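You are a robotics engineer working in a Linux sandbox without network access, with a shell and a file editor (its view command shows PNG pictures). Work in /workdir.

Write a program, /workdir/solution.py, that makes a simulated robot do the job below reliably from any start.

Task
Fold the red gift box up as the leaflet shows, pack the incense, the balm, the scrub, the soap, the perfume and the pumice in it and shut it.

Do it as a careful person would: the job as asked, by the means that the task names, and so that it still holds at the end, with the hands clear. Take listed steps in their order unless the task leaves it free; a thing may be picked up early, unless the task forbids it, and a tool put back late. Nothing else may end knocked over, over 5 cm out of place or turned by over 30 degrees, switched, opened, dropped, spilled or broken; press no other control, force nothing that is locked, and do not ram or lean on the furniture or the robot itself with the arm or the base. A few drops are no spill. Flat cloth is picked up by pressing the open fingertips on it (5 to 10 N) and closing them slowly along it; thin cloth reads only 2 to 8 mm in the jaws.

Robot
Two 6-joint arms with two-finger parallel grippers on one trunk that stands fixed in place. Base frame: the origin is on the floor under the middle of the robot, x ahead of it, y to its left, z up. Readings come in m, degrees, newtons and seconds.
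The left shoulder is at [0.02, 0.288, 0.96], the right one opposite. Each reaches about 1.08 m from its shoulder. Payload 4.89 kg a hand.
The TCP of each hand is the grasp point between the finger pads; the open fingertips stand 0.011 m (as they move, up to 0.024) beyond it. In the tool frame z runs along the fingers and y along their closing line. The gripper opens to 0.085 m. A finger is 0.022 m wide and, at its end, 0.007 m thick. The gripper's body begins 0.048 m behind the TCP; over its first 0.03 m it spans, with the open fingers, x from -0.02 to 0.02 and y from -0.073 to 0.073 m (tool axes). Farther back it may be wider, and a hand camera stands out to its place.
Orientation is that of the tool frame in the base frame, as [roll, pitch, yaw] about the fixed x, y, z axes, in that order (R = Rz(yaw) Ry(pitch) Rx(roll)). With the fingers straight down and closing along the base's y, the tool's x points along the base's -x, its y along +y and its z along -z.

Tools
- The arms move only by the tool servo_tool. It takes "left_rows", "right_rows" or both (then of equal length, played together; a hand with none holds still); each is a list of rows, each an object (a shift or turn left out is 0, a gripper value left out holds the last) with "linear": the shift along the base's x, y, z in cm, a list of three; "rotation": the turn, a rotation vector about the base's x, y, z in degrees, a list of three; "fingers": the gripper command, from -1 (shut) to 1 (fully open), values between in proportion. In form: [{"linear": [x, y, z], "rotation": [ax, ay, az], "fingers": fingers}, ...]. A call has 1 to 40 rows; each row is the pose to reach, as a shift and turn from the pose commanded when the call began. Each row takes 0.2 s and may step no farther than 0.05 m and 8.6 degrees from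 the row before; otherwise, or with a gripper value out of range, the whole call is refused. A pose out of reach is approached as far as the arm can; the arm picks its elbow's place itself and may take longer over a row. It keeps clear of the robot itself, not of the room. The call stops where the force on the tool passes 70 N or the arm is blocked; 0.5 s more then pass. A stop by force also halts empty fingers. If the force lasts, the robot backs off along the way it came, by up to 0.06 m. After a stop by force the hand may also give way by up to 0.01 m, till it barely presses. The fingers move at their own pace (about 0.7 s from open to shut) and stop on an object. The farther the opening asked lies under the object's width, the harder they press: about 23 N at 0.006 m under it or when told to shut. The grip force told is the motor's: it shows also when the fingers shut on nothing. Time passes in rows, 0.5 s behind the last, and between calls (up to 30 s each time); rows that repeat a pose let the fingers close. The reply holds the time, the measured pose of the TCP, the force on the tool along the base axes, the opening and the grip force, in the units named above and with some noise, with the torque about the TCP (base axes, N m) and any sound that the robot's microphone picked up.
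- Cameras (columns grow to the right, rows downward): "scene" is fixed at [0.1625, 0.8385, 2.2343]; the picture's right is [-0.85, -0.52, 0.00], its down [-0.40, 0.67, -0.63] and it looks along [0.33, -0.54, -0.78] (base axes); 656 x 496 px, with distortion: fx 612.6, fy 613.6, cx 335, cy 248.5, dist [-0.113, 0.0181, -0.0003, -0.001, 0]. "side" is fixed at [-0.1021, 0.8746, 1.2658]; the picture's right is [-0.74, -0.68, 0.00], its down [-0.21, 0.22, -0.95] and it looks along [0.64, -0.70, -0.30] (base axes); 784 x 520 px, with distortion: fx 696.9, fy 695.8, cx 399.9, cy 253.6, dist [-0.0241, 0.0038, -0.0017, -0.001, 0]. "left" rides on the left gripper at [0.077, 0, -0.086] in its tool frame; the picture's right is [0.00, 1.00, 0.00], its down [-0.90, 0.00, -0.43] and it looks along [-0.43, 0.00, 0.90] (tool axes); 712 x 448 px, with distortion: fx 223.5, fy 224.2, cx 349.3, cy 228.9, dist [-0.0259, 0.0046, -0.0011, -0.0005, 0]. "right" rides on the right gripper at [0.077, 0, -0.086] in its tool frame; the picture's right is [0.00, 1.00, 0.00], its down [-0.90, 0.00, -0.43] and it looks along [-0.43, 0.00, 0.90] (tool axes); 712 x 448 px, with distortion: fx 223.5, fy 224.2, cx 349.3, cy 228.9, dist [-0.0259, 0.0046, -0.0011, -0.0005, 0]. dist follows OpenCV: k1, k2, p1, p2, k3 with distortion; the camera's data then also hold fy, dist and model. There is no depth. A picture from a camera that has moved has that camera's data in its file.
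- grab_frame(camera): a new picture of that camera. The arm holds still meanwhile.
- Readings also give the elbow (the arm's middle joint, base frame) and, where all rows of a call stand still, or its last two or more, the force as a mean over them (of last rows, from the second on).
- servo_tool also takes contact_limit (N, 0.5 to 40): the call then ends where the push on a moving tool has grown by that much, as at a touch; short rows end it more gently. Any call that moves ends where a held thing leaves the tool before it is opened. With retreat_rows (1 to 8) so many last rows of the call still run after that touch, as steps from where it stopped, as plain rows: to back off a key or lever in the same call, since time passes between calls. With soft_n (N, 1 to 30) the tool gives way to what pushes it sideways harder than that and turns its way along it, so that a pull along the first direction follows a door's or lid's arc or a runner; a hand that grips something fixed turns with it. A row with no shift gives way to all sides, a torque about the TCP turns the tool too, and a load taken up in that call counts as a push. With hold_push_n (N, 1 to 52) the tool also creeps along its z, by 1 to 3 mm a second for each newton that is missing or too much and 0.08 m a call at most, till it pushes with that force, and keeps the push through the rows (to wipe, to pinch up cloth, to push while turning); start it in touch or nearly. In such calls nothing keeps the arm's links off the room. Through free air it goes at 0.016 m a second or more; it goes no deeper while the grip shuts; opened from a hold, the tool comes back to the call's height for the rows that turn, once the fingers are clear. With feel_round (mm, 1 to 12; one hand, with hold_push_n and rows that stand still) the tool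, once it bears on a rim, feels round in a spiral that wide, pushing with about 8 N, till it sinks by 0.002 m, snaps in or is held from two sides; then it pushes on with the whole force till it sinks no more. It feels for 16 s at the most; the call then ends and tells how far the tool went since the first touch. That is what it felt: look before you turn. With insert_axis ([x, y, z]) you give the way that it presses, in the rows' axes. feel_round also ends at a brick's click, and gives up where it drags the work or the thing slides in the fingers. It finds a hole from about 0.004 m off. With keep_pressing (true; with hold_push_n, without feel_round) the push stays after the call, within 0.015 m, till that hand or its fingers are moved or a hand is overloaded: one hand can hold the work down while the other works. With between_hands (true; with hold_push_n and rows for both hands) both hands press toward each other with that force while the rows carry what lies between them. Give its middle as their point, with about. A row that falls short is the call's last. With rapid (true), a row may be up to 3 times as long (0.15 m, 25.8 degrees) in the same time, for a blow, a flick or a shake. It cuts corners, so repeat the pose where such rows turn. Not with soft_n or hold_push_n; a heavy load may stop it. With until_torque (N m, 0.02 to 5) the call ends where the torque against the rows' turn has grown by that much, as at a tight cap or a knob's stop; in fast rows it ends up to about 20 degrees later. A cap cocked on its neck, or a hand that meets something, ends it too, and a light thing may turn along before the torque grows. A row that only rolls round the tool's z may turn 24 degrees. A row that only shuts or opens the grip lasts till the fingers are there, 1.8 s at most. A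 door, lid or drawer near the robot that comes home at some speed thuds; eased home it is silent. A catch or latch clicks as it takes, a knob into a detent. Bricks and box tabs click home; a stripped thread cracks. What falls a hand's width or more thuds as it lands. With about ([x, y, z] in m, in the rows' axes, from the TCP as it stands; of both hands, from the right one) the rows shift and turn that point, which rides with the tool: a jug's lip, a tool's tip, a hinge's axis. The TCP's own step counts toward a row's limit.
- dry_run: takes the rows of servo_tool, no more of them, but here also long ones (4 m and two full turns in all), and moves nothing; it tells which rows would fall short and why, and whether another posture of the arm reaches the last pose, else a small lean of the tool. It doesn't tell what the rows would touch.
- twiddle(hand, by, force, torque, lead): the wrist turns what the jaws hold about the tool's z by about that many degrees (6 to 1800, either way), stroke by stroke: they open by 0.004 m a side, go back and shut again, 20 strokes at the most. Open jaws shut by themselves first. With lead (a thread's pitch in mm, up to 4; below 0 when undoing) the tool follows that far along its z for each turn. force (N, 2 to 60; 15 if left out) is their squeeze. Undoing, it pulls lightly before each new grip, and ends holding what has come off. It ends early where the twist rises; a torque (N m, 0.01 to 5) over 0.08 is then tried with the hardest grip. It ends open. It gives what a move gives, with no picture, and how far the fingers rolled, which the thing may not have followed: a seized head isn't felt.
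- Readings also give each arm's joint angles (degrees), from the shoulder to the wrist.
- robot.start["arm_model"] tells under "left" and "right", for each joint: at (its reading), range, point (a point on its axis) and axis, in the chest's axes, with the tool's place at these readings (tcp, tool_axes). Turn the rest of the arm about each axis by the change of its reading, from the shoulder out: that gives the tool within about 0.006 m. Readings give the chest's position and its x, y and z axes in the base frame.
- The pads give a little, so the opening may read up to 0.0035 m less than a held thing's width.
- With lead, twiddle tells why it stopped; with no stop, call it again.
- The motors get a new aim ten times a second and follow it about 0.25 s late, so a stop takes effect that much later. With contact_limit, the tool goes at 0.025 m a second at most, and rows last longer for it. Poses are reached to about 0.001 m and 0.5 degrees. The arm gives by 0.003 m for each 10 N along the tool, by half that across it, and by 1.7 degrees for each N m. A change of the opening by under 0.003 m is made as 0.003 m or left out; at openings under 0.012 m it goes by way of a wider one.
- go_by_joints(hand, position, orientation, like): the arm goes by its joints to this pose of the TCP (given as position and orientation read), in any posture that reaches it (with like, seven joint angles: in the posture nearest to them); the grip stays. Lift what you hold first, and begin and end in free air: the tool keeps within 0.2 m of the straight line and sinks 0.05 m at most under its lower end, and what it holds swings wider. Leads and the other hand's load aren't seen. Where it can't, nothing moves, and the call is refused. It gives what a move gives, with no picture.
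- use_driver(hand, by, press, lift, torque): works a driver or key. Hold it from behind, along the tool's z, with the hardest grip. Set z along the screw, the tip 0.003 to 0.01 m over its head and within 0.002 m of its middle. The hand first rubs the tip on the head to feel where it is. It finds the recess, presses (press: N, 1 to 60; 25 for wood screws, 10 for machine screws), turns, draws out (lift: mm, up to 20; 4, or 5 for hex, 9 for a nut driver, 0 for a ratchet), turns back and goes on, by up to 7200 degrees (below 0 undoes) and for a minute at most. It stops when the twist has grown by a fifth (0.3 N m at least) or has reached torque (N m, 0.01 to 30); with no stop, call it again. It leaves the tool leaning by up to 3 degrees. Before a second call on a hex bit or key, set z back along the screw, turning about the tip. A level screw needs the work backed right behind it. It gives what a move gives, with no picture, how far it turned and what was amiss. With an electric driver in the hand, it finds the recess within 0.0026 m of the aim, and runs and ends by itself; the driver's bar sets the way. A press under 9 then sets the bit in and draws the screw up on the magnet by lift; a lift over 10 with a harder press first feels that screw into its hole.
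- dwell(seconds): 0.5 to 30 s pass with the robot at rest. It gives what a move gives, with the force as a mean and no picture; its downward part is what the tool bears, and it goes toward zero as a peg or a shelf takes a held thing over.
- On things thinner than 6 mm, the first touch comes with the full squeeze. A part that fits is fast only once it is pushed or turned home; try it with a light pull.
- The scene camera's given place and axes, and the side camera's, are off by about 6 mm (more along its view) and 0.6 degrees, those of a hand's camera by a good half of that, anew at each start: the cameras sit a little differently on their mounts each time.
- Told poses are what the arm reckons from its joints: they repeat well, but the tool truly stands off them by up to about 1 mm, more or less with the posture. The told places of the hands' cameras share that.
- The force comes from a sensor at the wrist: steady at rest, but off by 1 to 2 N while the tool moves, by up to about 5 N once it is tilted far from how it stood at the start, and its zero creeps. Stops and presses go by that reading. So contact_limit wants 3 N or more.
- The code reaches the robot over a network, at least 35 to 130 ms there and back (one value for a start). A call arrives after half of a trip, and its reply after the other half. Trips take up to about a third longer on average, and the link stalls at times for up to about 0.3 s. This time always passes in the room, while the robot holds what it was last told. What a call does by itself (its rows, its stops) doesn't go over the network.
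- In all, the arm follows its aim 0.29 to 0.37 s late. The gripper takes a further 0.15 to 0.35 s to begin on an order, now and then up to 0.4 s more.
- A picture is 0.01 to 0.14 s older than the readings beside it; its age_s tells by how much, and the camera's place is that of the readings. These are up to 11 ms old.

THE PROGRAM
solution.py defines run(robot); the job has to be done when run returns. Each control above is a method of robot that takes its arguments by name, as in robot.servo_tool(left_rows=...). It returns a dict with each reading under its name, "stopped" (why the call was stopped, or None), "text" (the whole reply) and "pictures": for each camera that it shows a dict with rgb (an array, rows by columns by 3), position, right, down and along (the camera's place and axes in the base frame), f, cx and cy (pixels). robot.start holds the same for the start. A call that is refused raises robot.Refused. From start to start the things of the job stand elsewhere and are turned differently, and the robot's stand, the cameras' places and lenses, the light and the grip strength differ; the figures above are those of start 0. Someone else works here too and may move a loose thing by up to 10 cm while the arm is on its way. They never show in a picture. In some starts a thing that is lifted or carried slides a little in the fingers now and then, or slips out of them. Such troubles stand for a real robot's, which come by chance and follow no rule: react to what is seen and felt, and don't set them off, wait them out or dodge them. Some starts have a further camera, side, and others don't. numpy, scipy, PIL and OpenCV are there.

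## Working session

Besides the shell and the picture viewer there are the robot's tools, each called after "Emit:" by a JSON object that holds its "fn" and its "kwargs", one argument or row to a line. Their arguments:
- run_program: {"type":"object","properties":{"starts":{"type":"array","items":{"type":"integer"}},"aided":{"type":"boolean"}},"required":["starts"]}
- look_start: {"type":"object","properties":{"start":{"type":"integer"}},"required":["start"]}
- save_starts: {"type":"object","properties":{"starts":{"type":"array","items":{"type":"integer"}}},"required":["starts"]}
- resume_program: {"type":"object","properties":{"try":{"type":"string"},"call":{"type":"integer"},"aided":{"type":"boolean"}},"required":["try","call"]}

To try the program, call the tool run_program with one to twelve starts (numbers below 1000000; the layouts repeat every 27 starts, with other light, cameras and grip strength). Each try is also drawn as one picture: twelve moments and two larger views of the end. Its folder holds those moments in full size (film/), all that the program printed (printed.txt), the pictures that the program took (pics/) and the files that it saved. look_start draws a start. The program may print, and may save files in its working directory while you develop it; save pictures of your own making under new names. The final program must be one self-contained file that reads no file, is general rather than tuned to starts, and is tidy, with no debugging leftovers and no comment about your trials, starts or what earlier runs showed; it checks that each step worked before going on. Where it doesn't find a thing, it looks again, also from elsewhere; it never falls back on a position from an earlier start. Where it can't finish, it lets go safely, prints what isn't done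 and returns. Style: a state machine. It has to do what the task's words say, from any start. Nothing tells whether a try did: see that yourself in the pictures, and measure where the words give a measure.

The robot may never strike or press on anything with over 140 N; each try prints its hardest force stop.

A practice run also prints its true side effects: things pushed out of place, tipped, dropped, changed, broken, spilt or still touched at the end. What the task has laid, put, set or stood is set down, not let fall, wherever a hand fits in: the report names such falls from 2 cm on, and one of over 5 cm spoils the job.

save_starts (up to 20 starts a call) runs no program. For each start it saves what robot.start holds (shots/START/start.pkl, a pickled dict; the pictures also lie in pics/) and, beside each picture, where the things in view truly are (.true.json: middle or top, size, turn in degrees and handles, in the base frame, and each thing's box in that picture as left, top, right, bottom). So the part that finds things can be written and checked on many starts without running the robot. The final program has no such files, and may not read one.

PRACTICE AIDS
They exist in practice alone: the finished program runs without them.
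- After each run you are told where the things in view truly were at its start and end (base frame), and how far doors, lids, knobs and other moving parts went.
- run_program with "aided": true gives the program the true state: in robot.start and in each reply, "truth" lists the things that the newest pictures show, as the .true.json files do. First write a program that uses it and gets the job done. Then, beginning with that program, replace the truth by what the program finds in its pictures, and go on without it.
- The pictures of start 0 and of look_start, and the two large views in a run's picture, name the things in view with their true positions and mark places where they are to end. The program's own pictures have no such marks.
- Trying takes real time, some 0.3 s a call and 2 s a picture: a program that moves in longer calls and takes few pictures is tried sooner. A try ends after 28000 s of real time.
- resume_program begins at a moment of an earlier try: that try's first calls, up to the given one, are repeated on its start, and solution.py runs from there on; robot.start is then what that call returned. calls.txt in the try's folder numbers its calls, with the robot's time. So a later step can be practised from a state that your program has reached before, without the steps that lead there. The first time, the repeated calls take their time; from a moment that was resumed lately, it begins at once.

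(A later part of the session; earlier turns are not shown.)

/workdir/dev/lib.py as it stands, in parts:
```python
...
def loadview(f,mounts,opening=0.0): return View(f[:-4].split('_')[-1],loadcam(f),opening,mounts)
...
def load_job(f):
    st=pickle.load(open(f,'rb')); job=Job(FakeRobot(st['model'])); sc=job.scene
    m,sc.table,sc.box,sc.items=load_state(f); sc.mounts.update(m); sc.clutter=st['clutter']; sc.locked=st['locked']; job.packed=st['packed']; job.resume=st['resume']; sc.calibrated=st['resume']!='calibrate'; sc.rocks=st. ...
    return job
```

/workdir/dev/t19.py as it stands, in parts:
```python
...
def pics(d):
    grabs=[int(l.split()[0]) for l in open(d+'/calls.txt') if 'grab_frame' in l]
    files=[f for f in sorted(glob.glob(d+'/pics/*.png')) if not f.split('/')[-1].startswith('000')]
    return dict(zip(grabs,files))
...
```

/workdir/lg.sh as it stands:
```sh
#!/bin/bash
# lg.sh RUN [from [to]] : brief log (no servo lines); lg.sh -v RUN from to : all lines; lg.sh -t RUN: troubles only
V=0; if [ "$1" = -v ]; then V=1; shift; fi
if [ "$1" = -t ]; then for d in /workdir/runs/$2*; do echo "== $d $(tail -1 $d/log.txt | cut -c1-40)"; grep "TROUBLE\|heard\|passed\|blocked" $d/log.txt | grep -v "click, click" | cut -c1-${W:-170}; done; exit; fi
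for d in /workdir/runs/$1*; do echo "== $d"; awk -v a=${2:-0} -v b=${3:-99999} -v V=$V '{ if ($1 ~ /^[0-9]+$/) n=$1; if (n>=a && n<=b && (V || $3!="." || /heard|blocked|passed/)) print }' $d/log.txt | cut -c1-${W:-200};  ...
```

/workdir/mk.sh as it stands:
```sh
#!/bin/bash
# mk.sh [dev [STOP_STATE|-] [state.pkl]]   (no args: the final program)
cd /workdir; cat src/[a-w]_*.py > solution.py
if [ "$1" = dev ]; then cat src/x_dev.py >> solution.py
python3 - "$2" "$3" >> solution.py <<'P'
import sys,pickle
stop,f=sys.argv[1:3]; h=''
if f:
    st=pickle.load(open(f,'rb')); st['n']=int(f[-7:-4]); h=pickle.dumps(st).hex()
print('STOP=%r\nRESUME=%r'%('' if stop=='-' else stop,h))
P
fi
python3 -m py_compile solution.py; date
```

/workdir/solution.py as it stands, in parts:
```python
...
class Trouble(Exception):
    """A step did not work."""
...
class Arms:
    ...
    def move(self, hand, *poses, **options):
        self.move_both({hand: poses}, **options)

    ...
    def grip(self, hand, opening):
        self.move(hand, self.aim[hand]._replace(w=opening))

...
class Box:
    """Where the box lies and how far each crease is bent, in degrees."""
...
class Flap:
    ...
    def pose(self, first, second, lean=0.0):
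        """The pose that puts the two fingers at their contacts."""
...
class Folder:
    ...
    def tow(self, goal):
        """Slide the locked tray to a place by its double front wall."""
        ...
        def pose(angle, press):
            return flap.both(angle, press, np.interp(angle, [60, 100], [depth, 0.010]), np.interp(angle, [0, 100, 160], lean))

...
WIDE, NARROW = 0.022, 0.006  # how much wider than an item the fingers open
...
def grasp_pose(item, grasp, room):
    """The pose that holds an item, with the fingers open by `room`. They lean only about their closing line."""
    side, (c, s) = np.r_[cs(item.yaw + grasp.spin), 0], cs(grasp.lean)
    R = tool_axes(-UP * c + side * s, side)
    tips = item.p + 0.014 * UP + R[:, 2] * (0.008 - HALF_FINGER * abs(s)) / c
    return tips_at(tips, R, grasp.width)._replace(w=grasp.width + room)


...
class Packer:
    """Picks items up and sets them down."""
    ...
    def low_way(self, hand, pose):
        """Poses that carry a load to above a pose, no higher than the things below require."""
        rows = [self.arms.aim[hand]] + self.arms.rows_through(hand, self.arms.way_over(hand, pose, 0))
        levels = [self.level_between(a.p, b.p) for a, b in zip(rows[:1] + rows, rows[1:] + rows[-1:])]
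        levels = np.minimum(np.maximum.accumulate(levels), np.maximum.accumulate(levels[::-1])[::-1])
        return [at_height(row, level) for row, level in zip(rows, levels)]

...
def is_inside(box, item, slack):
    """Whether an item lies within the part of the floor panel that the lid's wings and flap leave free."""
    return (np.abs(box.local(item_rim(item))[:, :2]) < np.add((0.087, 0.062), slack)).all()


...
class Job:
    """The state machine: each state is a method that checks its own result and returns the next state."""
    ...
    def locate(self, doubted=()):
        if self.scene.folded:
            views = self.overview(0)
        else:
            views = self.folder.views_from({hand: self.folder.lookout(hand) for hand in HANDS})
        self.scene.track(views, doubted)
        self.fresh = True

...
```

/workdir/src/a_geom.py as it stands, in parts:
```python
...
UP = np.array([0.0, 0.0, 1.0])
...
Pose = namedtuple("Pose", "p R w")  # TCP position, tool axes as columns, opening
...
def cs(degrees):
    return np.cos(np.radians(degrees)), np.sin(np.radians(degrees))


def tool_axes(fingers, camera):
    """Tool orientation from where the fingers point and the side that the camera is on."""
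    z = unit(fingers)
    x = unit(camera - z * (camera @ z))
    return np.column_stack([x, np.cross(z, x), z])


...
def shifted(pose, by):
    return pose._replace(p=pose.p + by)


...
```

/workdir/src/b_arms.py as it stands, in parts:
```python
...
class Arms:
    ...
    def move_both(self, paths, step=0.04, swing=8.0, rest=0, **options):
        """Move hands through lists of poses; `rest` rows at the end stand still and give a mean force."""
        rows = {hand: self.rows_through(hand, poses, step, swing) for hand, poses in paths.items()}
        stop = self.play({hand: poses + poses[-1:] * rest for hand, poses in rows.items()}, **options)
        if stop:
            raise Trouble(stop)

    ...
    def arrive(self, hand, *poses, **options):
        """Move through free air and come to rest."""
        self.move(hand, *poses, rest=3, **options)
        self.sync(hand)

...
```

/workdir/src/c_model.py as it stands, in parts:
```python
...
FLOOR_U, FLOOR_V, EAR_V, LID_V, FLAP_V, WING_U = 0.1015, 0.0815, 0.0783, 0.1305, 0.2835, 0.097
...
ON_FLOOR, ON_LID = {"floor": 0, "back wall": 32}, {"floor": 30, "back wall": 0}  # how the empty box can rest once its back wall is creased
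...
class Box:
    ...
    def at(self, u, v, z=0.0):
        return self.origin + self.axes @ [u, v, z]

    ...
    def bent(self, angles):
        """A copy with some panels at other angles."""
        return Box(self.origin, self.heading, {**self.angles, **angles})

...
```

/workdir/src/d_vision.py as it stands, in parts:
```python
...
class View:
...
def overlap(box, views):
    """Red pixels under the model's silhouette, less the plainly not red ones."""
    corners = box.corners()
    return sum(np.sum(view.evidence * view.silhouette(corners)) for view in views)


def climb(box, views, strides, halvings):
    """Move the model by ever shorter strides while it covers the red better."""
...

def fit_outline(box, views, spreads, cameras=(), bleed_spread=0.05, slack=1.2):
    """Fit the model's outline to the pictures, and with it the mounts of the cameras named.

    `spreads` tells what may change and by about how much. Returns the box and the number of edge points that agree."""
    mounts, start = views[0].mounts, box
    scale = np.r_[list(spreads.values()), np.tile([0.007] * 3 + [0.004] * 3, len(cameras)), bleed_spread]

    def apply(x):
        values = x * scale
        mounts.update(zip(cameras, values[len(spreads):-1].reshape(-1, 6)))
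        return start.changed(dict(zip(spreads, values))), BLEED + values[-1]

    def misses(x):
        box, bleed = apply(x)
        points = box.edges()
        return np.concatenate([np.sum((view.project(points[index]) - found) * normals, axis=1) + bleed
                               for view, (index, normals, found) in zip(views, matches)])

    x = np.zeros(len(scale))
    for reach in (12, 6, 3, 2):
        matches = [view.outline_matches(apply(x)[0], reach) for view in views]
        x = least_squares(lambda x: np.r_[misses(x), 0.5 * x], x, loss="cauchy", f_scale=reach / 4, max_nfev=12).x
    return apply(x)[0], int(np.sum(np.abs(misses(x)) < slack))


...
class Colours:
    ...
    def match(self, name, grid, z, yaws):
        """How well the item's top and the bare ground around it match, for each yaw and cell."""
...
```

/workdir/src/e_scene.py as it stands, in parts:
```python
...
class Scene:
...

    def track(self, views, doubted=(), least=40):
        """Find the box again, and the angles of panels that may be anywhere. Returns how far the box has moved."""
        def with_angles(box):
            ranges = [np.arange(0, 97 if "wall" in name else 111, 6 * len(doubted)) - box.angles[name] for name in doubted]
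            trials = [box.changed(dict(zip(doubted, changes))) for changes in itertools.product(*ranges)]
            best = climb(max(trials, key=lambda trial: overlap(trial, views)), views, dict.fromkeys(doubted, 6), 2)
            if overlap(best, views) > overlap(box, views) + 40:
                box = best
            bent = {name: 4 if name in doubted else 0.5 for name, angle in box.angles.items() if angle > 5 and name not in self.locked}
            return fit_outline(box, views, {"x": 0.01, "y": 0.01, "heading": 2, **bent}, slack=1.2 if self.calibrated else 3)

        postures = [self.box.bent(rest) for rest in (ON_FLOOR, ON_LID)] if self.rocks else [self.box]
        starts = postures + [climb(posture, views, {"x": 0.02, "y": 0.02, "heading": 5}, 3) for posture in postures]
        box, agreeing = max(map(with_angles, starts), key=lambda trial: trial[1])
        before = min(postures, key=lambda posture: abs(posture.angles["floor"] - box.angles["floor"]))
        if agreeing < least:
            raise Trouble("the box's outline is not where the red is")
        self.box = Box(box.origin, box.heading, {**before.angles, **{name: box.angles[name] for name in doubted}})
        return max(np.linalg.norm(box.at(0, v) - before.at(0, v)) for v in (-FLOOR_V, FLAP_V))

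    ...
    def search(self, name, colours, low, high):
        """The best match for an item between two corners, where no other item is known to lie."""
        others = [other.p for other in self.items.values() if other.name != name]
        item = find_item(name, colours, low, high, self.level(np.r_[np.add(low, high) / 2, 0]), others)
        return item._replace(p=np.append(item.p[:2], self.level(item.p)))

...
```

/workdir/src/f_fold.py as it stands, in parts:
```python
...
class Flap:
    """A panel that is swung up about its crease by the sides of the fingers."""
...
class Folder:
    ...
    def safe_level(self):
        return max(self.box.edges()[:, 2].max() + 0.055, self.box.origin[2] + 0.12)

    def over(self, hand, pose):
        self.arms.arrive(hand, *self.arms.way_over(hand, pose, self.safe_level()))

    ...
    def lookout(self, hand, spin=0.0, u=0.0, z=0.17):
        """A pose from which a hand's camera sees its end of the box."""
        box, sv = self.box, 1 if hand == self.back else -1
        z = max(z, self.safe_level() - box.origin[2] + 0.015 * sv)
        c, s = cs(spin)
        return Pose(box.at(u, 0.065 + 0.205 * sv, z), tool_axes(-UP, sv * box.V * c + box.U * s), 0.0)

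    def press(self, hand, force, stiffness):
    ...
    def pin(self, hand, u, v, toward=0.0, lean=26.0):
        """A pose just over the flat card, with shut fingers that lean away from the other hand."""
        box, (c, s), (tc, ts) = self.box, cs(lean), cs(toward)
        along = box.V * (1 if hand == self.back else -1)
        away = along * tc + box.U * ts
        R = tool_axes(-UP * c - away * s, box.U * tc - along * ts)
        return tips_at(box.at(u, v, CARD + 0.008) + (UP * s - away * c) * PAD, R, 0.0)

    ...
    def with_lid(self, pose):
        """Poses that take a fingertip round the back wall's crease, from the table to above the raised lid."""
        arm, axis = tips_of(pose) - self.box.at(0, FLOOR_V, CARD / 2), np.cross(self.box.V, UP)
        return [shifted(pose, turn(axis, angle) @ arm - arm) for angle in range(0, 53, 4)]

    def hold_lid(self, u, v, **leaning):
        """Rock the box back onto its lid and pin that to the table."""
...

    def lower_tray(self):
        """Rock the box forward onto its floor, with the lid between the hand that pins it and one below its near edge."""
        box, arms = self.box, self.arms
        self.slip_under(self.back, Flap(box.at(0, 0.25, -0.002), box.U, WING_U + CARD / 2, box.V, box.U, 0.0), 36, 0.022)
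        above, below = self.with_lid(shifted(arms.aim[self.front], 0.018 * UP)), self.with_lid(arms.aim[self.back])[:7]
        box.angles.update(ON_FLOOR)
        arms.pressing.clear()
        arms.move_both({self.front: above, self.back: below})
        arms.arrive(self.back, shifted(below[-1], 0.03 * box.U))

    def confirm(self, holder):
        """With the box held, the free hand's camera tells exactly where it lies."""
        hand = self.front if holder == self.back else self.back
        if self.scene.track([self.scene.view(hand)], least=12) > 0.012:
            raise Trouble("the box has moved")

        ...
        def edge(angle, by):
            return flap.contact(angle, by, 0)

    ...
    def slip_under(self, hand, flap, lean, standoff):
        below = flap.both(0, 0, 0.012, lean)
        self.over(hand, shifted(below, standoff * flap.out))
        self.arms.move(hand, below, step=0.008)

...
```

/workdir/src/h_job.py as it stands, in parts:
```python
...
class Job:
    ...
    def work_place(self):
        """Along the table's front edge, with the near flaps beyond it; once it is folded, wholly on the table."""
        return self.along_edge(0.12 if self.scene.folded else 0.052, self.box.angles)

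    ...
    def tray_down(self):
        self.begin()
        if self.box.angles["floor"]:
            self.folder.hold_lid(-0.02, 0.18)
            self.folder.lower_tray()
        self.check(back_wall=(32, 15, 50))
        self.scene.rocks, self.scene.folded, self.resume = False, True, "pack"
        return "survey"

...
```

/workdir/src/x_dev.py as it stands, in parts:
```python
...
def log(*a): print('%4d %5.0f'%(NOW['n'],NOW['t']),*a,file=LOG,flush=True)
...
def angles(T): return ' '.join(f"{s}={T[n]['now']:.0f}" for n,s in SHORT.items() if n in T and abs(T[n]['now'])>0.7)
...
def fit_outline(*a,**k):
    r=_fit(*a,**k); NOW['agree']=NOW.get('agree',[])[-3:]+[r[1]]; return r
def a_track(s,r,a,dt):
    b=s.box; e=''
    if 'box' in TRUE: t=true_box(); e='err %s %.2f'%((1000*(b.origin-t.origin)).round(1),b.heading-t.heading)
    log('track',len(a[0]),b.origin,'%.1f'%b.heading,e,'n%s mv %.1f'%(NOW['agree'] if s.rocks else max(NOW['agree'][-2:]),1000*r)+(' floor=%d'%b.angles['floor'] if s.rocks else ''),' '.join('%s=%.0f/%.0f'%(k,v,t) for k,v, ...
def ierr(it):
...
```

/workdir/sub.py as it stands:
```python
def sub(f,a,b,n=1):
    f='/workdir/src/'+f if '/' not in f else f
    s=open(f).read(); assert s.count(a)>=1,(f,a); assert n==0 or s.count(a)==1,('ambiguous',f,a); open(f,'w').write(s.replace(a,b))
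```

View /workdir/dev/a.png

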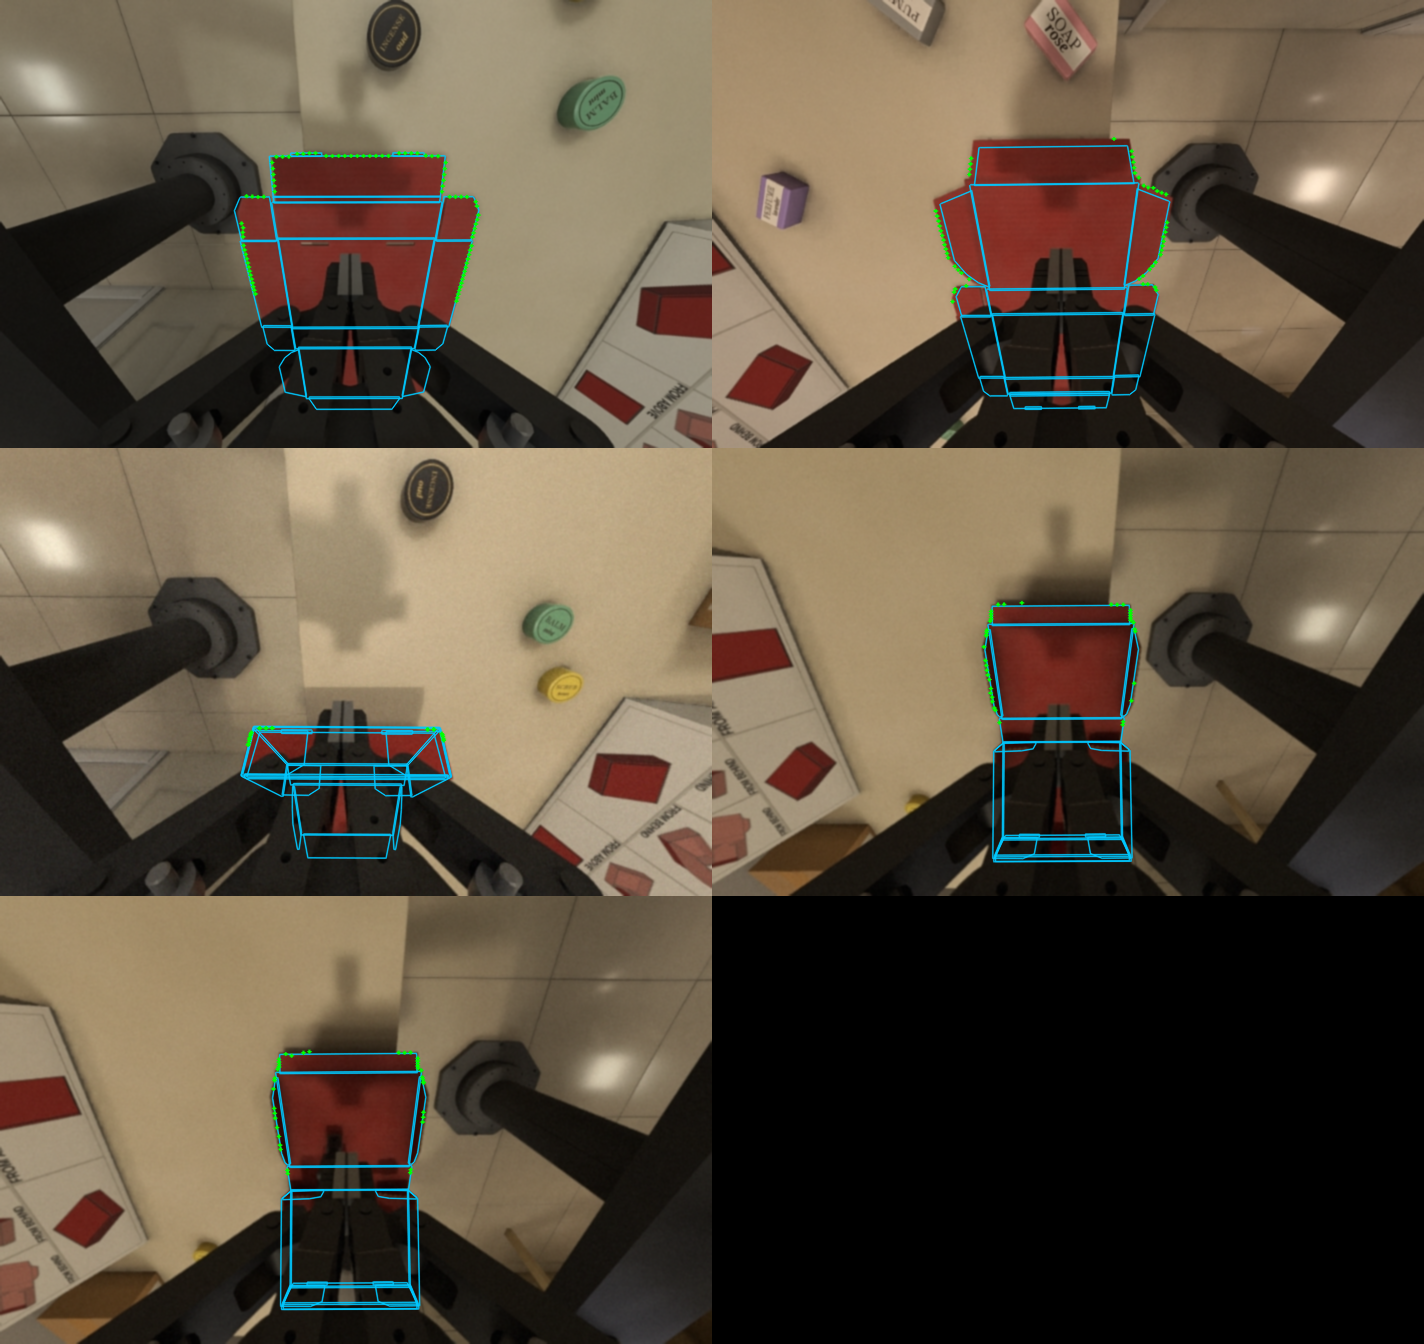

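```bash
cd /workdir && python3 - <<'P'
import glob,re,collections
R=collections.defaultdict(list)
for d in sorted(glob.glob('runs/04[69]_*')):
    st='survey'
    for l in open(d+'/log.txt'):
        m=re.search(r'STATE -> (\w+)',l)
        if m: st=m.group(1)
        m=re.search(r'track (\d) .* n(\[.*?\]|\d+) mv',l)
        if m: R[st,m.group(1),d[5:8]].append(max(np:=eval(m.group(2)) if '[' in m.group(2) else [int(m.group(2))]))
for k,v in R.items():
    if k[2]=='049' or k[0] in('flap',): print(k,sorted(v)[:9])
P
```

```text
('flap', '1', '046') [43, 50, 51, 52, 54, 56, 57, 58, 65]
('flap', '2', '046') [65, 102, 109, 110, 110, 113, 114, 118, 119]
('survey', '2', '049') [133, 140, 150, 153, 158, 167, 168, 170, 170]
('calibrate', '2', '049') [155, 155, 157, 158, 162, 164, 164, 164]
('far_side', '1', '049') [78, 79, 80, 80, 81, 82, 82, 83]
('far_side', '2', '049') [129, 131, 131, 134, 137, 141, 142, 144]
('near_side', '1', '049') [57, 59, 61, 63, 64, 65, 65, 67]
('near_side', '2', '049') [122, 123, 123, 124, 125, 128, 129, 130]
('back_ears', '1', '049') [72, 72, 72, 73, 74, 74, 76, 77]
('back_ears', '2', '049') [123, 123, 125, 125, 128, 128, 131, 132]
('front_ears', '1', '049') [50, 52, 52, 53, 54, 54, 54, 55]
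('front_ears', '2', '049') [160, 161, 162, 165, 165, 169, 170, 172]
('front_wall', '1', '049') [83, 86, 92, 93, 93, 93, 93, 93]
('front_wall', '2', '049') [146, 147, 152, 154, 154, 154, 155, 160]
('lock', '1', '049') [54, 56, 61, 71, 74, 77, 77, 83]
('back_wall', '2', '049') [112, 115, 117, 119, 121, 123, 127, 128, 138]
('align', '2', '049') [56, 56, 57, 65, 70, 86, 96, 117, 119]
('back_wall', '1', '049') [72, 72, 73, 74, 74, 77, 78, 78]
('far_wing', '1', '049') [82, 83, 83, 85, 85, 85, 86, 87]
('far_wing', '2', '049') [67, 73, 75, 76, 76, 77, 77, 79]
('near_wing', '1', '049') [56, 59, 65, 66, 67, 68, 69, 77]
('near_wing', '2', '049') [49, 57, 59, 60, 63, 69, 76, 78]
('flap', '1', '049') [38, 41, 41, 41, 43, 51, 57, 69]
('flap', '2', '049') [48, 51, 53, 56, 56, 62, 70, 81]
('tray_down', '1', '049') [22, 25, 25, 30, 31, 37, 39, 61]
('tray_down', '2', '049') [98, 117, 126, 127, 135, 137, 150, 162]
('pack', '2', '049') [194, 202, 253, 263, 263, 267, 270, 270, 271]
('inspect', '2', '049') [268, 269, 280, 294, 296, 299, 314, 347]
('shut', '2', '049') [252, 256, 264, 275, 290, 306, 311, 343, 350]
```

```bash
cd /workdir && python3 - <<'P'
from sub import sub
sub('d_vision.py','bleed_spread=0.05, slack=1.2):','bleed_spread=0.05, reaches=(12, 6, 3, 2)):')
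sub('d_vision.py','''    for reach in (12, 6, 3, 2):''','''    for reach in reaches:''')
sub('d_vision.py','np.abs(misses(x)) < slack))','np.abs(misses(x)) < 0.6 * reach))')
sub('d_vision.py','''    `spreads` tells what may change and by about how much. Returns the box and the number of edge points that agree."""''','''    `spreads` tells what may change and by about how much, `reaches` within how many pixels edges are sought in
    each round. Returns the box and the number of edge points that agree."""''')
sub('e_scene.py','''            return fit_outline(box, views, {"x": 0.01, "y": 0.01, "heading": 2, **bent}, slack=1.2 if self.calibrated else 3)
''','''            return fit_outline(box, views, {"x": 0.01, "y": 0.01, "heading": 2, **bent}, reaches=reaches)
''')
sub('e_scene.py','''        postures = [self.box.bent(rest) for rest in (ON_FLOOR, ON_LID)] if self.rocks else [self.box]
        starts = postures + [climb(posture, views, {"x": 0.02, "y": 0.02, "heading": 5}, 3) for posture in postures]
        box, agreeing = max(map(with_angles, starts), key=lambda trial: trial[1])
        before = min(postures, key=lambda posture: abs(posture.angles["floor"] - box.angles["floor"]))
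''','''        reaches = (12, 6, 3, 2) if self.calibrated else (12, 8, 6)
        postures = [self.box.bent(rest) for rest in (ON_FLOOR, ON_LID)] if self.rocks else [self.box]
        pairs = [(posture, climb(posture, views, {"x": 0.02, "y": 0.02, "heading": 5}, 3)) for posture in postures]
        before, moved = max(pairs, key=lambda pair: overlap(pair[1], views))
        box, agreeing = max(with_angles(before), with_angles(moved), key=lambda trial: trial[1])
''')
sub('e_scene.py','least=40','least=30')
sub('f_fold.py','''        z = max(z, self.safe_level() - box.origin[2] + 0.015 * sv)
        c, s = cs(spin)
        return Pose(box.at(u, 0.065 + 0.205 * sv, z), tool_axes(-UP, sv * box.V * c + box.U * s), 0.0)
''','''        v, z = (-0.01, 0.26) if self.scene.rocks and hand == self.front else (0.065 + 0.205 * sv, z)
        z = max(z, self.safe_level() - box.origin[2] + 0.015 * sv)
        c, s = cs(spin)
        return Pose(box.at(u, v, z), tool_axes(-UP, sv * box.V * c + box.U * s), 0.0)
''')
s=open('src/f_fold.py').read()
a=s.index('    def lower_tray(self):'); b=s.index('    def confirm(self, holder):')
s=s[:a]+'''    def lower_tray(self):
        """Rock the box forward onto its floor, with the lid between one hand above it and one below its near edge."""
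        box, arms = self.box, self.arms
        self.over(self.front, self.pin(self.front, -0.02, 0.18))
        self.slip_under(self.back, Flap(box.at(0, 0.25, -0.002), box.U, WING_U - 0.002, box.V, box.U, 0.0), 36, 0.026)
        above, below = self.with_lid(arms.aim[self.front]), self.with_lid(arms.aim[self.back])[:7]
        box.angles.update(ON_FLOOR)
        arms.move_both({self.front: above, self.back: below})
        arms.arrive(self.back, shifted(below[-1], 0.03 * box.U))

'''+s[b:]
open('src/f_fold.py','w').write(s)
sub('h_job.py','''            self.folder.hold_lid(-0.02, 0.18)
            self.folder.lower_tray()''','''            self.folder.lower_tray()''')
sub('x_dev.py',"(NOW['agree'] if s.rocks else max(NOW['agree'][-2:]),1000*r)","(max(NOW['agree'][-2:]),1000*r)")
P
cd dev && cat > t23.py <<'P'
from t19 import *
import re
def one(d):
    F=pics(d); S=sorted(glob.glob(d+'/state_*.pkl')); out=[]
    for l in open(d+'/log.txt'):
        m=re.match(r' *(\d+) +\d+ track (\d) ',l)
        if not m: continue
        n,k=int(m.group(1)),int(m.group(2))
        f=[s for s in S if int(s[-7:-4])<n]
        if not f: continue
        job=load_job(f[-1]); sc=job.scene; st=pickle.load(open(f[-1],'rb'))['state']
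        if sc.rocks:
            V=[loadview(F[j],sc.mounts) for j in range(n-k+1,n+1)]
            P=[climb(sc.box.bent(r),V,{"x": 0.02, "y": 0.02, "heading": 5},3) for r in (ON_FLOOR,ON_LID)]
            o=[overlap(p,V) for p in P]; out.append('%s%d:%.2f'%(st[:4],k,o[1]/max(o[0],1)))
        elif not sc.calibrated and st=='align':
            V=[loadview(F[j],sc.mounts) for j in range(n-k+1,n+1)]; b=job.work_place()
            out.append('al n%d'%fit_outline(climb(b,V,{"x": 0.02, "y": 0.02, "heading": 5},3),V,{"x": 0.01, "y": 0.01, "heading": 2},reaches=(12,8,6))[1])
    return d[-7:],' '.join(out)
if __name__=='__main__':
    d='/workdir/runs/049_start12'; F=pics(d); job=load_job(d+'/state_033.pkl'); sc=job.scene
    V=[loadview(F[k],sc.mounts) for k in (48,49)]
    r,n=fit_outline(job.work_place(),V,{"x": 0.01, "y": 0.01, "heading": 2},reaches=(12,8,6)); print(r.origin,r.heading,n)
    with Pool(4) as p:
        for r in p.imap(one,sorted(glob.glob('/workdir/runs/049_*'))): print(*r)
P
python3 t23.py
```

```text
[0.6407 0.0358 0.7402] -89.44859271480486 143
start12 far_1:1.47 far_2:1.73 near1:1.47 near2:1.81 flap1:1.91 flap2:2.57 tray1:1.67 tray2:0.43
start14 al n175 al n170 al n166 far_1:1.46 far_2:1.65 near1:1.42 near2:1.73 flap1:1.87 flap2:2.39 tray1:1.65 tray2:0.40
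start18 al n171 al n164 far_1:1.47 far_2:1.69 near1:1.45 near2:1.78 flap1:1.88 flap2:2.54 tray1:1.94 tray2:0.40
start19 al n168 al n163 al n162 far_1:1.46 far_2:1.63 near1:1.41 near2:1.74 flap1:2.31 flap2:2.26 tray1:1.90 tray2:0.44
start20 al n168 al n167 al n168 al n164 al n164 far_1:1.52 far_2:1.75 near1:1.51 near2:2.07 flap1:2.16 flap2:2.60 tray1:1.84 tray2:0.39
start23 al n170 al n168 far_1:1.55 far_2:1.81 near1:1.52 near2:1.97 flap1:2.05 flap2:2.73 tray1:1.96 tray2:0.39
_start3 al n145 al n144 far_1:1.62 far_2:1.80 near1:1.54 near2:2.08 flap1:2.32 flap2:2.65 tray1:1.87 tray2:0.39
_start7 al n151 al n159 far_1:1.48 far_2:1.73 near1:1.49 near2:1.83 flap1:2.48 flap2:2.56 tray1:1.97 tray2:0.35
```

```bash
cd /workdir && grep "STATE" runs/049_start3/log.txt | tr '\n' ';' | tr -s ' ' | cut -c1-900; echo; cat > dev/hook1.py <<'P'

_nw=Job.near_wing; ONCE=set()
def _near(self):
    if 'a' not in ONCE:
        ONCE.add('a'); self.locate(); b=self.box
        self.folder.tow(Box(b.origin+(0.05,0.03,0),b.heading+9,b.angles)); self.scene.box=b; self.fresh=False
    return _nw(self)
Job.near_wing=_near
_lw=Packer.low_way; _sd=Packer.set_down
def _set(self,item,grasp,**k):
    if item.name in('balm','perfume') and item.name not in ONCE and is_inside(self.scene.box,item,0.01):
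        ONCE.add(item.name); arms=self.arms; pose=grasp_pose(item,grasp,NARROW); way=self.low_way(grasp.hand,pose._replace(w=0.0))
        arms.arrive(grasp.hand,*way); arms.carrying=False
        arms.grip(grasp.hand,0.06); arms.grip(grasp.hand,0.0); arms.move(grasp.hand,arms.aim[grasp.hand],rest=3); arms.carrying=True
        raise Trouble('emulated slip')
    return _sd(self,item,grasp,**k)
Packer.set_down=_set
P
N=$(grep "STATE -> near_wing" runs/049_start3/log.txt | awk '{print $1}'); echo $N; ./mk.sh dev - runs/049_start3/state_$N.pkl; cat dev/hook1.py >> solution.py
```

```text
 13 22 STATE -> align {}; 46 92 STATE -> calibrate ; 65 121 STATE -> align {'left': [1.3, -3.3, 0.6, 0.3, 0.3, 7.1], 'right': [-5.5, -2.3, 7.8, 0.1, 2.5, -4.0]}; 65 121 STATE -> far_side ; 87 169 STATE -> near_side ; 100 200 STATE -> back_ears ; 118 248 STATE -> front_ears ; 137 297 STATE -> front_wall ; 158 342 STATE -> lock ; 195 421 STATE -> back_wall ; 212 471 STATE -> far_wing ; 235 530 STATE -> near_wing ; 250 573 STATE -> flap ; 274 625 STATE -> tray_down ; 287 656 STATE -> survey ; 294 666 STATE -> align {'left': [1.3, -3.3, 0.6, 0.3, 0.3, 7.1], 'right': [-5.5, -2.3, 7.8, 0.1, 2.5, -4.0]}; 304 692 STATE -> pack ; 318 722 STATE -> pack ; 336 759 STATE -> pack ; 354 796 STATE -> pack ; 373 832 STATE -> align {'left': [1.3, -3.3, 0.6, 0.3, 0.3, 7.1], 'right': [-5.5, -2.3, 7.8, 0.1, 2.5, -4.0]}; 373 832 STATE -> pack ; 389 871 STATE -> pack ; 405 904 STATE -> pack ; 421 937 STATE -> 

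235
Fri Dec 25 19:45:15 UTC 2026
```

Emit:
{"fn": "resume_program", "kwargs": {
  "try": "049_start3",
  "call": 235,
  "aided": true
}}

```text
start 3: the program ran to its end; ended at 1327 s after 349 calls; force stops 0; side effects: gift balm was dropped, not set down; gift perfume was dropped, not set down; balm was let fall 5 cm into its place; perfume was let fall 6 cm into its place; picture: runs/050_start3/film.png
truly, at the start (base frame, m): red gift box middle [0.755, 0.047, 0.741], turned -175.0 degrees; incense middle [1.02, 0.349, 0.751], turned 4.0 degrees; red gift box inside top [0.755, 0.045, 0.743], turned -175.0 degrees; balm middle [0.828, 0.366, 0.751], turned 72.0 degrees; scrub middle [0.908, 0.261, 0.751], turned 23.0 degrees; soap middle [0.93, -0.348, 0.75], turned -129.0 degrees; perfume middle [0.732, -0.415, 0.751], turned -44.0 degrees; pumice middle [0.83, -0.407, 0.749], turned -4.0 degrees; red gift box right lid wing middle [0.658, -0.173, 0.741], turned to 0.0 degrees (shut 90.0, open 0.0); red gift box lid flap middle [0.782, -0.256, 0.741], turned to 0.0 degrees (shut 90.0, open 0.0); red gift box right back ear middle [0.639, -0.069, 0.741], turned to 0.0 degrees (shut 90.0, open 0.0); red gift box lid middle [0.773, -0.159, 0.741], turned to 0.0 degrees (shut 90.0, open 0.0); red gift box right front ear middle [0.62, 0.143, 0.741], turned to -0.0 degrees (shut 90.0, open 0.0); red gift box inner wall middle [0.741, 0.208, 0.741], turned to -0.0 degrees (shut 90.0, open 0.0); red gift box back wall middle [0.764, -0.059, 0.741], turned to -0.0 degrees (shut 90.0, open 0.0); red gift box wall top middle [0.743, 0.181, 0.741], turned to -0.0 degrees (shut 90.0, open 0.0)
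truly, at the end (base frame, m): red gift box middle [0.753, 0.039, 0.741], turned 180.0 degrees; incense middle [0.808, 0.016, 0.754], turned 91.0 degrees; red gift box inside top [0.753, 0.037, 0.743], turned 180.0 degrees; balm middle [0.755, 0.007, 0.754], turned 76.0 degrees; scrub middle [0.699, 0.015, 0.754], turned -153.0 degrees; soap middle [0.802, 0.072, 0.753], turned -90.0 degrees; perfume middle [0.753, 0.071, 0.754], turned 88.0 degrees; pumice middle [0.704, 0.072, 0.752], turned 91.0 degrees; red gift box wall top middle [0.753, 0.117, 0.791], turned to 88.3 degrees (shut 90.0, open 0.0); red gift box front wall middle [0.753, 0.121, 0.766], turned to 89.4 degrees (shut 90.0, open 0.0); red gift box lid flap middle [0.753, 0.109, 0.77], turned to 86.9 degrees (shut 90.0, open 0.0); red gift box right front ear middle [0.681, 0.117, 0.766], turned to 89.6 degrees (shut 90.0, open 0.0); red gift box inner wall middle [0.753, 0.113, 0.767], turned to 90.9 degrees (shut 90.0, open 0.0); red gift box left front ear middle [0.825, 0.117, 0.766], turned to 89.6 degrees (shut 90.0, open 0.0)
truly, parts that move: red gift box right lid wing turns from 90 (shut) to 0 (open) degrees: 0 at the start, 0 to 172 on the way, 89.7 at the end; red gift box lid flap turns from 90 (shut) to 0 (open) degrees: 0 at the start, 0 to 105.1 on the way, 86.9 at the end; red gift box right back ear turns from 90 (shut) to 0 (open) degrees: 0 at the start, -32.5 to 165 on the way, 89.4 at the end; red gift box lid turns from 90 (shut) to 0 (open) degrees: 0 at the start, -0.9 to 92.7 on the way, 92.7 at the end; red gift box right front ear turns from 90 (shut) to 0 (open) degrees: -0 at the start, -32.5 to 167.1 on the way, 89.6 at the end; red gift box inner wall turns from 90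 (shut) to 0 (open) degrees: -0 at the start, -0 to 111.1 on the way, 90.9 at the end; red gift box back wall turns from 90 (shut) to 0 (open) degrees: -0 at the start, -0.1 to 90.5 on the way, 87.4 at the end; red gift box wall top turns from 90 (shut) to 0 (open) degrees: -0 at the start, -0 to 95 on the way, 88.3 at the end
Trouble in folding in the lid's near wing: the box lies away from its place
Trouble in packing the six things: stopped in row 19 (left hand): the held thing left the tool; the commanded pose is now the measured one
Trouble in letting go: the incense has slipped from the fingers
Trouble in packing the six things: the balm is not between the fingers
Trouble in packing the six things: emulated slip
Trouble in packing the six things: the scrub met no ground
Trouble in letting go: the scrub met no ground
Trouble in letting go: the scrub met no ground
Trouble in packing the six things: emulated slip
Trouble in packing the six things: a finger came down on something at the perfume
Done: the box is folded, packed and shut.
```

```bash
cd /workdir && W=175 ./lg.sh 050 235 700 | grep -v "^    *[a-z]" | grep -v " hover \| slot \| set " | cut -c1-175; W=150 ./lg.sh -v 050 235 700 | grep "lower_tray\|tow" | head -24
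```

```text
== /workdir/runs/050_start3
 238   532 track 2 [0.6889 0.0395 0.7401] -89.8 err [2.7 3.  0.1] -0.48 n180 mv 1.3 floor=30  
 248   552 track 2 [0.7362 0.0677 0.7401] -80.4 err [-2.7  2.8  0.1] 0.66 n172 mv 98.9 floor=30 near wing=0/0 
 248   552 TROUBLE near_wing the box lies away from its place -> survey
 251   558 track 2 [0.7375 0.0672 0.7401] -80.7 err [-1.4  2.3  0.1] 0.42 n292 mv 1.7 floor=30  
 254   561 track 2 [0.7388 0.0679 0.7401] -80.9 err [2.1 3.1 0.1] -0.56 n262 mv 1.8 floor=30  
 255   561 items 12.4s table 0.7401 0.633 [-0.555  0.654] 
 255   561 STATE -> align {'left': [1.3, -3.3, 0.6, 0.3, 0.3, 7.1], 'right': [-5.5, -2.3, 7.8, 0.1, 2.5, -4.0]}
 265   592 track 2 [0.685  0.0392 0.7401] -90.4 err [2.7 2.8 0.1] -0.65 n180 mv 1.8 floor=30  
 265   592 STATE -> near_wing 
 271   606 track 1 [0.6858 0.0389 0.7401] -90.5 err [2.8 1.4 0.1] -0.55 n61 mv 1.1 floor=30 back wall=0/31 
 280   636 track 2 [0.6853 0.039  0.7401] -90.2 err [3.2 3.1 0.1] -0.68 n158 mv 1.5 floor=30 back wall=0/31 near wing=93/91 
 280   636 STATE -> flap 
 286   650 track 1 [0.6857 0.0384 0.7401] -90.3 err [2.7 1.6 0.1] -0.50 n45 mv 0.8 floor=30 back wall=0/30 
 304   688 track 2 [0.6859 0.0394 0.7401] -90.2 err [1.9 6.2 0.1] -0.17 n139 mv 1.2 floor=30 back wall=0/30 flap=52/51 
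 304   688 STATE -> tray_down 
 312   711 track 2 [0.684  0.0414 0.7401] -90.0 err [0.3 1.6 0.1] -0.35 n126 mv 2.9 floor=0 back wall=29/30 
 312   711 STATE -> survey 
 315   716 track 2 [0.6827 0.0385 0.7401] -89.8 err [-1.1 -1.3  0.1] -0.18 n290 mv 3.3  
 318   720 track 2 [0.6829 0.0395 0.7401] -89.7 err [-0.9 -0.2  0.1] -0.04 n192 mv 1.3  
 319   720 items 13.3s table 0.7401 0.633 [-0.555  0.654] 
 319   720 STATE -> align {'left': [1.3, -3.3, 0.6, 0.3, 0.3, 7.1], 'right': [-5.5, -2.3, 7.8, 0.1, 2.5, -4.0]}
 329   751 track 2 [0.7521 0.0381 0.7401] -90.0 err [-0.9 -1.2  0.1] -0.04 n303 mv 2.1  
 329   751 STATE -> pack 
 331   756 sight incense [1.02  0.349 0.74 ] 0 s0.79 err [ 0. -0.] 0 uv [-0.268 -0.311  0.   ] 0.6s
 339   778 TROUBLE pack stopped in row 19 (left hand): the held thing left the tool; the commanded pose is now the measured one -> survey
 342   782 track 2 [0.752  0.0382 0.7401] -90.0 err [-1.  -1.1  0.1] 0.02 n297 mv 0.2  
 345   785 track 2 [0.7527 0.0392 0.7401] -90.1 err [-0.3 -0.1  0.1] -0.07 n206 mv 1.3  
 346   785 items 13.3s table 0.7401 0.633 [-0.555  0.654] 
 346   785 STATE -> align {'left': [1.3, -3.3, 0.6, 0.3, 0.3, 7.1], 'right': [-5.5, -2.3, 7.8, 0.1, 2.5, -4.0]}
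 346   785 STATE -> pack 
 349   802 track 2 [0.752  0.0383 0.7401] -90.0 err [-1.  -0.9  0.1] 0.03 n295 mv 1.3  
 351   806 sight incense [0.891 0.125 0.74 ] 0 s0.82 err [ 1. -1.] 0 uv [-0.14  -0.087  0.   ] 0.6s
 363   832 sight incense [0.809 0.016 0.743] 0 s0.84 err [ 1. -1.] 0 uv [-0.057  0.022  0.003] 0.8s
 363   832 STATE -> pack 
 367   840 track 2 [0.7528 0.0381 0.7401] -90.2 err [-0.2 -1.2  0.1] -0.15 n294 mv 1.1  
 369   845 sight balm [0.829 0.366 0.74 ] 0 s0.89 err [ 1. -0.] 0 uv [-0.075 -0.328  0.   ] 0.5s
 375   862 TROUBLE pack the balm is not between the fingers -> survey
 378   865 track 2 [0.7527 0.0381 0.7401] -90.1 err [-0.3 -1.1  0.1] -0.15 n314 mv 0.1  
 381   868 track 2 [0.7523 0.0395 0.7401] -90.0 err [-0.7  0.2  0.1] 0.00 n227 mv 1.5  
 382   868 items 11.2s table 0.7401 0.633 [-0.555  0.654] 
 382   868 STATE -> align {'left': [1.3, -3.3, 0.6, 0.3, 0.3, 7.1], 'right': [-5.5, -2.3, 7.8, 0.1, 2.5, -4.0]}
 382   868 STATE -> pack 
 385   883 track 2 [0.7527 0.0383 0.7401] -90.2 err [-0.3 -0.9  0.1] -0.22 n307 mv 1.4  
 387   887 sight balm [0.735 0.385 0.74 ] 0 s0.89 err [0. 0.] 0 uv [ 0.019 -0.347  0.   ] 0.5s
 398   913 TROUBLE pack emulated slip -> survey
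 402   921 track 2 [0.753  0.0381 0.7401] -90.3 err [-0.  -1.1  0.1] -0.26 n302 mv 0.4  
 405   924 track 2 [0.7524 0.0393 0.7401] -89.9 err [-0.6  0.1  0.1] 0.06 n241 mv 1.6  
 406   924 items 10.7s table 0.7401 0.633 [-0.555  0.654] 
 406   924 STATE -> align {'left': [1.3, -3.3, 0.6, 0.3, 0.3, 7.1], 'right': [-5.5, -2.3, 7.8, 0.1, 2.5, -4.0]}
 406   924 STATE -> pack 
 409   938 track 2 [0.7534 0.0382 0.7401] -90.3 err [ 0.4 -1.   0.1] -0.34 n280 mv 1.9  
 411   943 sight balm [0.756 0.009 0.743] 0 s0.84 err [ 3. -0.] 0 uv [-0.002  0.03   0.003] 0.5s
 423   968 sight balm [0.756 0.008 0.743] 0 s0.84 err [ 1. -0.] 0 uv [-0.002  0.03   0.003] 0.5s
 423   968 STATE -> pack 
 427   976 track 2 [0.7531 0.038  0.7401] -90.3 err [ 0.1 -1.2  0.1] -0.27 n290 mv 0.4  
 429   981 sight scrub [0.91  0.261 0.74 ] 0 s0.83 err [2. 0.] 0 uv [-0.155 -0.224  0.   ] 0.6s
 451  1034 TROUBLE pack the scrub met no ground -> survey
 454  1038 track 2 [0.7522 0.0382 0.7401] -89.9 err [-0.8 -1.1  0.1] 0.10 n296 mv 1.4  
 457  1041 track 2 [0.7519 0.0391 0.7401] -89.9 err [-1.1 -0.2  0.1] 0.13 n220 mv 1.0  
 458  1041 items 9.9s table 0.7401 0.633 [-0.555  0.654] 
 458  1041 STATE -> align {'left': [1.3, -3.3, 0.6, 0.3, 0.3, 7.1], 'right': [-5.5, -2.3, 7.8, 0.1, 2.5, -4.0]}
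 458  1041 STATE -> pack 
 461  1054 track 2 [0.7527 0.0382 0.7401] -90.2 err [-0.3 -1.   0.1] -0.17 n307 mv 1.5  
 463  1059 sight scrub [0.911 0.26  0.74 ] 0 s0.83 err [ 0. -0.] 0 uv [-0.158 -0.222  0.   ] 0.6s
 475  1084 sight scrub [0.699 0.015 0.743] 0 s0.89 err [ 1. -1.] 0 uv [0.054 0.023 0.003] 0.6s
 475  1084 STATE -> pack 
 479  1092 track 2 [0.7524 0.0383 0.7401] -90.1 err [-0.6 -0.9  0.1] -0.06 n297 mv 0.5  
 481  1096 sight soap [ 0.93  -0.349  0.74 ] 51 s0.79 err [ 0. -1.] 0 uv [-0.178  0.387  0.   ] 0.8s
 492  1120 sight soap [0.802 0.074 0.743] 90 s0.74 err [-0.  2.] 0 uv [-0.049 -0.036  0.003] 0.8s
 492  1120 STATE -> pack 
 495  1125 track 2 [0.7523 0.0381 0.7401] -90.0 err [-0.7 -1.1  0.1] 0.05 n301 mv 0.5  
 497  1129 sight perfume [ 0.731 -0.414  0.74 ] 135 s0.72 err [-1.  1.] -1 uv [0.022 0.452 0.   ] 0.7s
 508  1155 TROUBLE pack emulated slip -> survey
 511  1159 track 2 [0.7525 0.0382 0.7401] -90.1 err [-0.5 -1.   0.1] -0.06 n308 mv 0.4  
 514  1163 track 2 [0.7519 0.0391 0.7401] -89.9 err [-1.1 -0.2  0.1] 0.07 n246 mv 1.1  
 515  1163 items 7.0s table 0.7401 0.633 [-0.555  0.654] 
 515  1163 STATE -> align {'left': [1.3, -3.3, 0.6, 0.3, 0.3, 7.1], 'right': [-5.5, -2.3, 7.8, 0.1, 2.5, -4.0]}
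 515  1163 STATE -> pack 
 518  1173 track 2 [0.7521 0.038  0.7401] -90.0 err [-0.9 -1.2  0.1] -0.03 n309 mv 1.1  
 520  1178 sight perfume [0.753 0.071 0.743] 87 s0.73 err [1. 0.] 0 uv [-0.001 -0.033  0.003] 0.8s
 523  1190 TROUBLE pack a finger came down on something at the perfume -> survey
 526  1195 track 2 [0.753  0.0384 0.7401] -90.3 err [-0.  -0.9  0.1] -0.33 n301 mv 1.4  
 529  1198 track 2 [0.7521 0.0391 0.7401] -89.9 err [-0.9 -0.2  0.1] 0.10 n207 mv 1.7  
 530  1198 items 6.8s table 0.7401 0.633 [-0.555  0.654] 
 530  1198 STATE -> align {'left': [1.3, -3.3, 0.6, 0.3, 0.3, 7.1], 'right': [-5.5, -2.3, 7.8, 0.1, 2.5, -4.0]}
 530  1198 STATE -> pack 
 533  1208 track 2 [0.7529 0.0382 0.7401] -90.2 err [-0.1 -1.   0.1] -0.21 n302 mv 1.5  
 535  1214 sight perfume [0.753 0.071 0.743] 87 s0.71 err [1. 0.] 0 uv [ 0.    -0.033  0.003] 0.7s
 535  1214 STATE -> pack 
 538  1219 track 2 [0.7523 0.0381 0.7401] -90.0 err [-0.7 -1.2  0.1] 0.02 n295 mv 0.9  
 540  1223 sight pumice [ 0.829 -0.407  0.74 ] -4 s0.83 err [-1.  0.] -0 uv [-0.076  0.445  0.   ] 0.7s
 551  1247 sight pumice [0.704 0.073 0.743] 90 s0.78 err [0. 0.] -1 uv [ 0.048 -0.035  0.003] 0.9s
 551  1247 STATE -> inspect 
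 554  1252 track 2 [0.7527 0.0384 0.7401] -90.1 err [-0.3 -0.9  0.1] -0.14 n297 mv 0.7  
 554  1252 STATE -> shut 
 557  1260 track 2 [0.7524 0.0382 0.7401] -90.0 err [-0.6 -1.1  0.1] -0.05 n301 mv 0.5 back wall=30/30 lid=0/-1 1.3s
 584  1327 track 2 [0.753  0.0363 0.7401] -90.0 err [ 0.  -2.5  0.1] 0.02 n363 mv 2.2 lid=86/93 
 584  1327 STATE -> None 
 239   537   . over<tow l F[-1. -0. -0.] w34.8 rs=90 ls=91 lbe=88 
 240   540   . touch<tow l F[-0. -1.  0.] w34.8  
 241   541   . grip<tow l F[ 0. -1.  0.] w9.6 box[0.687, 0.027, 0.782] -180.0 t30 
 242   542   . tow<_near l F[ 0. -1.  0.] w9.6  
 243   545   . slide<tow l F[ 0. -1.  1.] w9.6 box[0.738, 0.058, 0.782] -171.0 t30 
 244   546   . grip<tow l F[-0. -1.  0.] w35.6 box[0.739, 0.058, 0.782] -171.0 t30 wt=92 iw=87 
 245   548   . tow<_near l F[-1. -0.  0.] w35.6 rbe=86 
 256   577   . over<tow l F[-0. -0. -0.] w34.8  
 257   580   . touch<tow l F[ 0. -1.  0.] w34.8  
 258   581   . grip<tow l F[-0. -1.  0.] w9.6 box[0.739, 0.056, 0.782] -171.0 t30 
 259   582   . tow<align l F[-0. -0.  0.] w9.6  
 260   585   . slide<tow l F[-1. -1.  0.] w9.6 box[0.683, 0.028, 0.782] -180.0 t30 iw=89 
 261   586   . grip<tow l F[-1. -1.  0.] w35.6 box[0.683, 0.028, 0.782] 180.0 t30 wt=90 
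 262   588   . tow<align l F[-0. -0.  0.] w35.6  
 305   694   . over<lower_tray l F[-0.  1. -1.] w0.0  
 307   701   . slip_under<lower_tray r F[ 1.  0. -0.] w0.0 box[0.684, 0.028, 0.782] -180.0 t30 
 308   705   . lower_tray<tray_down l F[-0.  0. -1.] w0.0 r F[ 0.  0. -1.] w0.0 box[0.684, 0.04, 0.741] -180.0 t0 
 309   706   . lower_tray<tray_down r F[ 0.  0. -0.] w0.0  
 320   737   . over<tow l F[-0. -0. -1.] w34.8  
 321   739   . touch<tow l F[ 0. -1. -0.] w34.8  
 322   741   . grip<tow l F[-0. -0. -0.] w9.6 box[0.684, 0.039, 0.742] -180.0 t0 iw=90 
 323   742   . tow<align l F[-1. -0. -0.] w9.6  
 324   744   . slide<tow l F[ 0. -1. -1.] w9.6 box[0.753, 0.039, 0.742] 180.0 t0 
 325   745   . grip<tow l F[-0. -1. -1.] w35.6 box[0.753, 0.039, 0.741] 180.0 t0 
```

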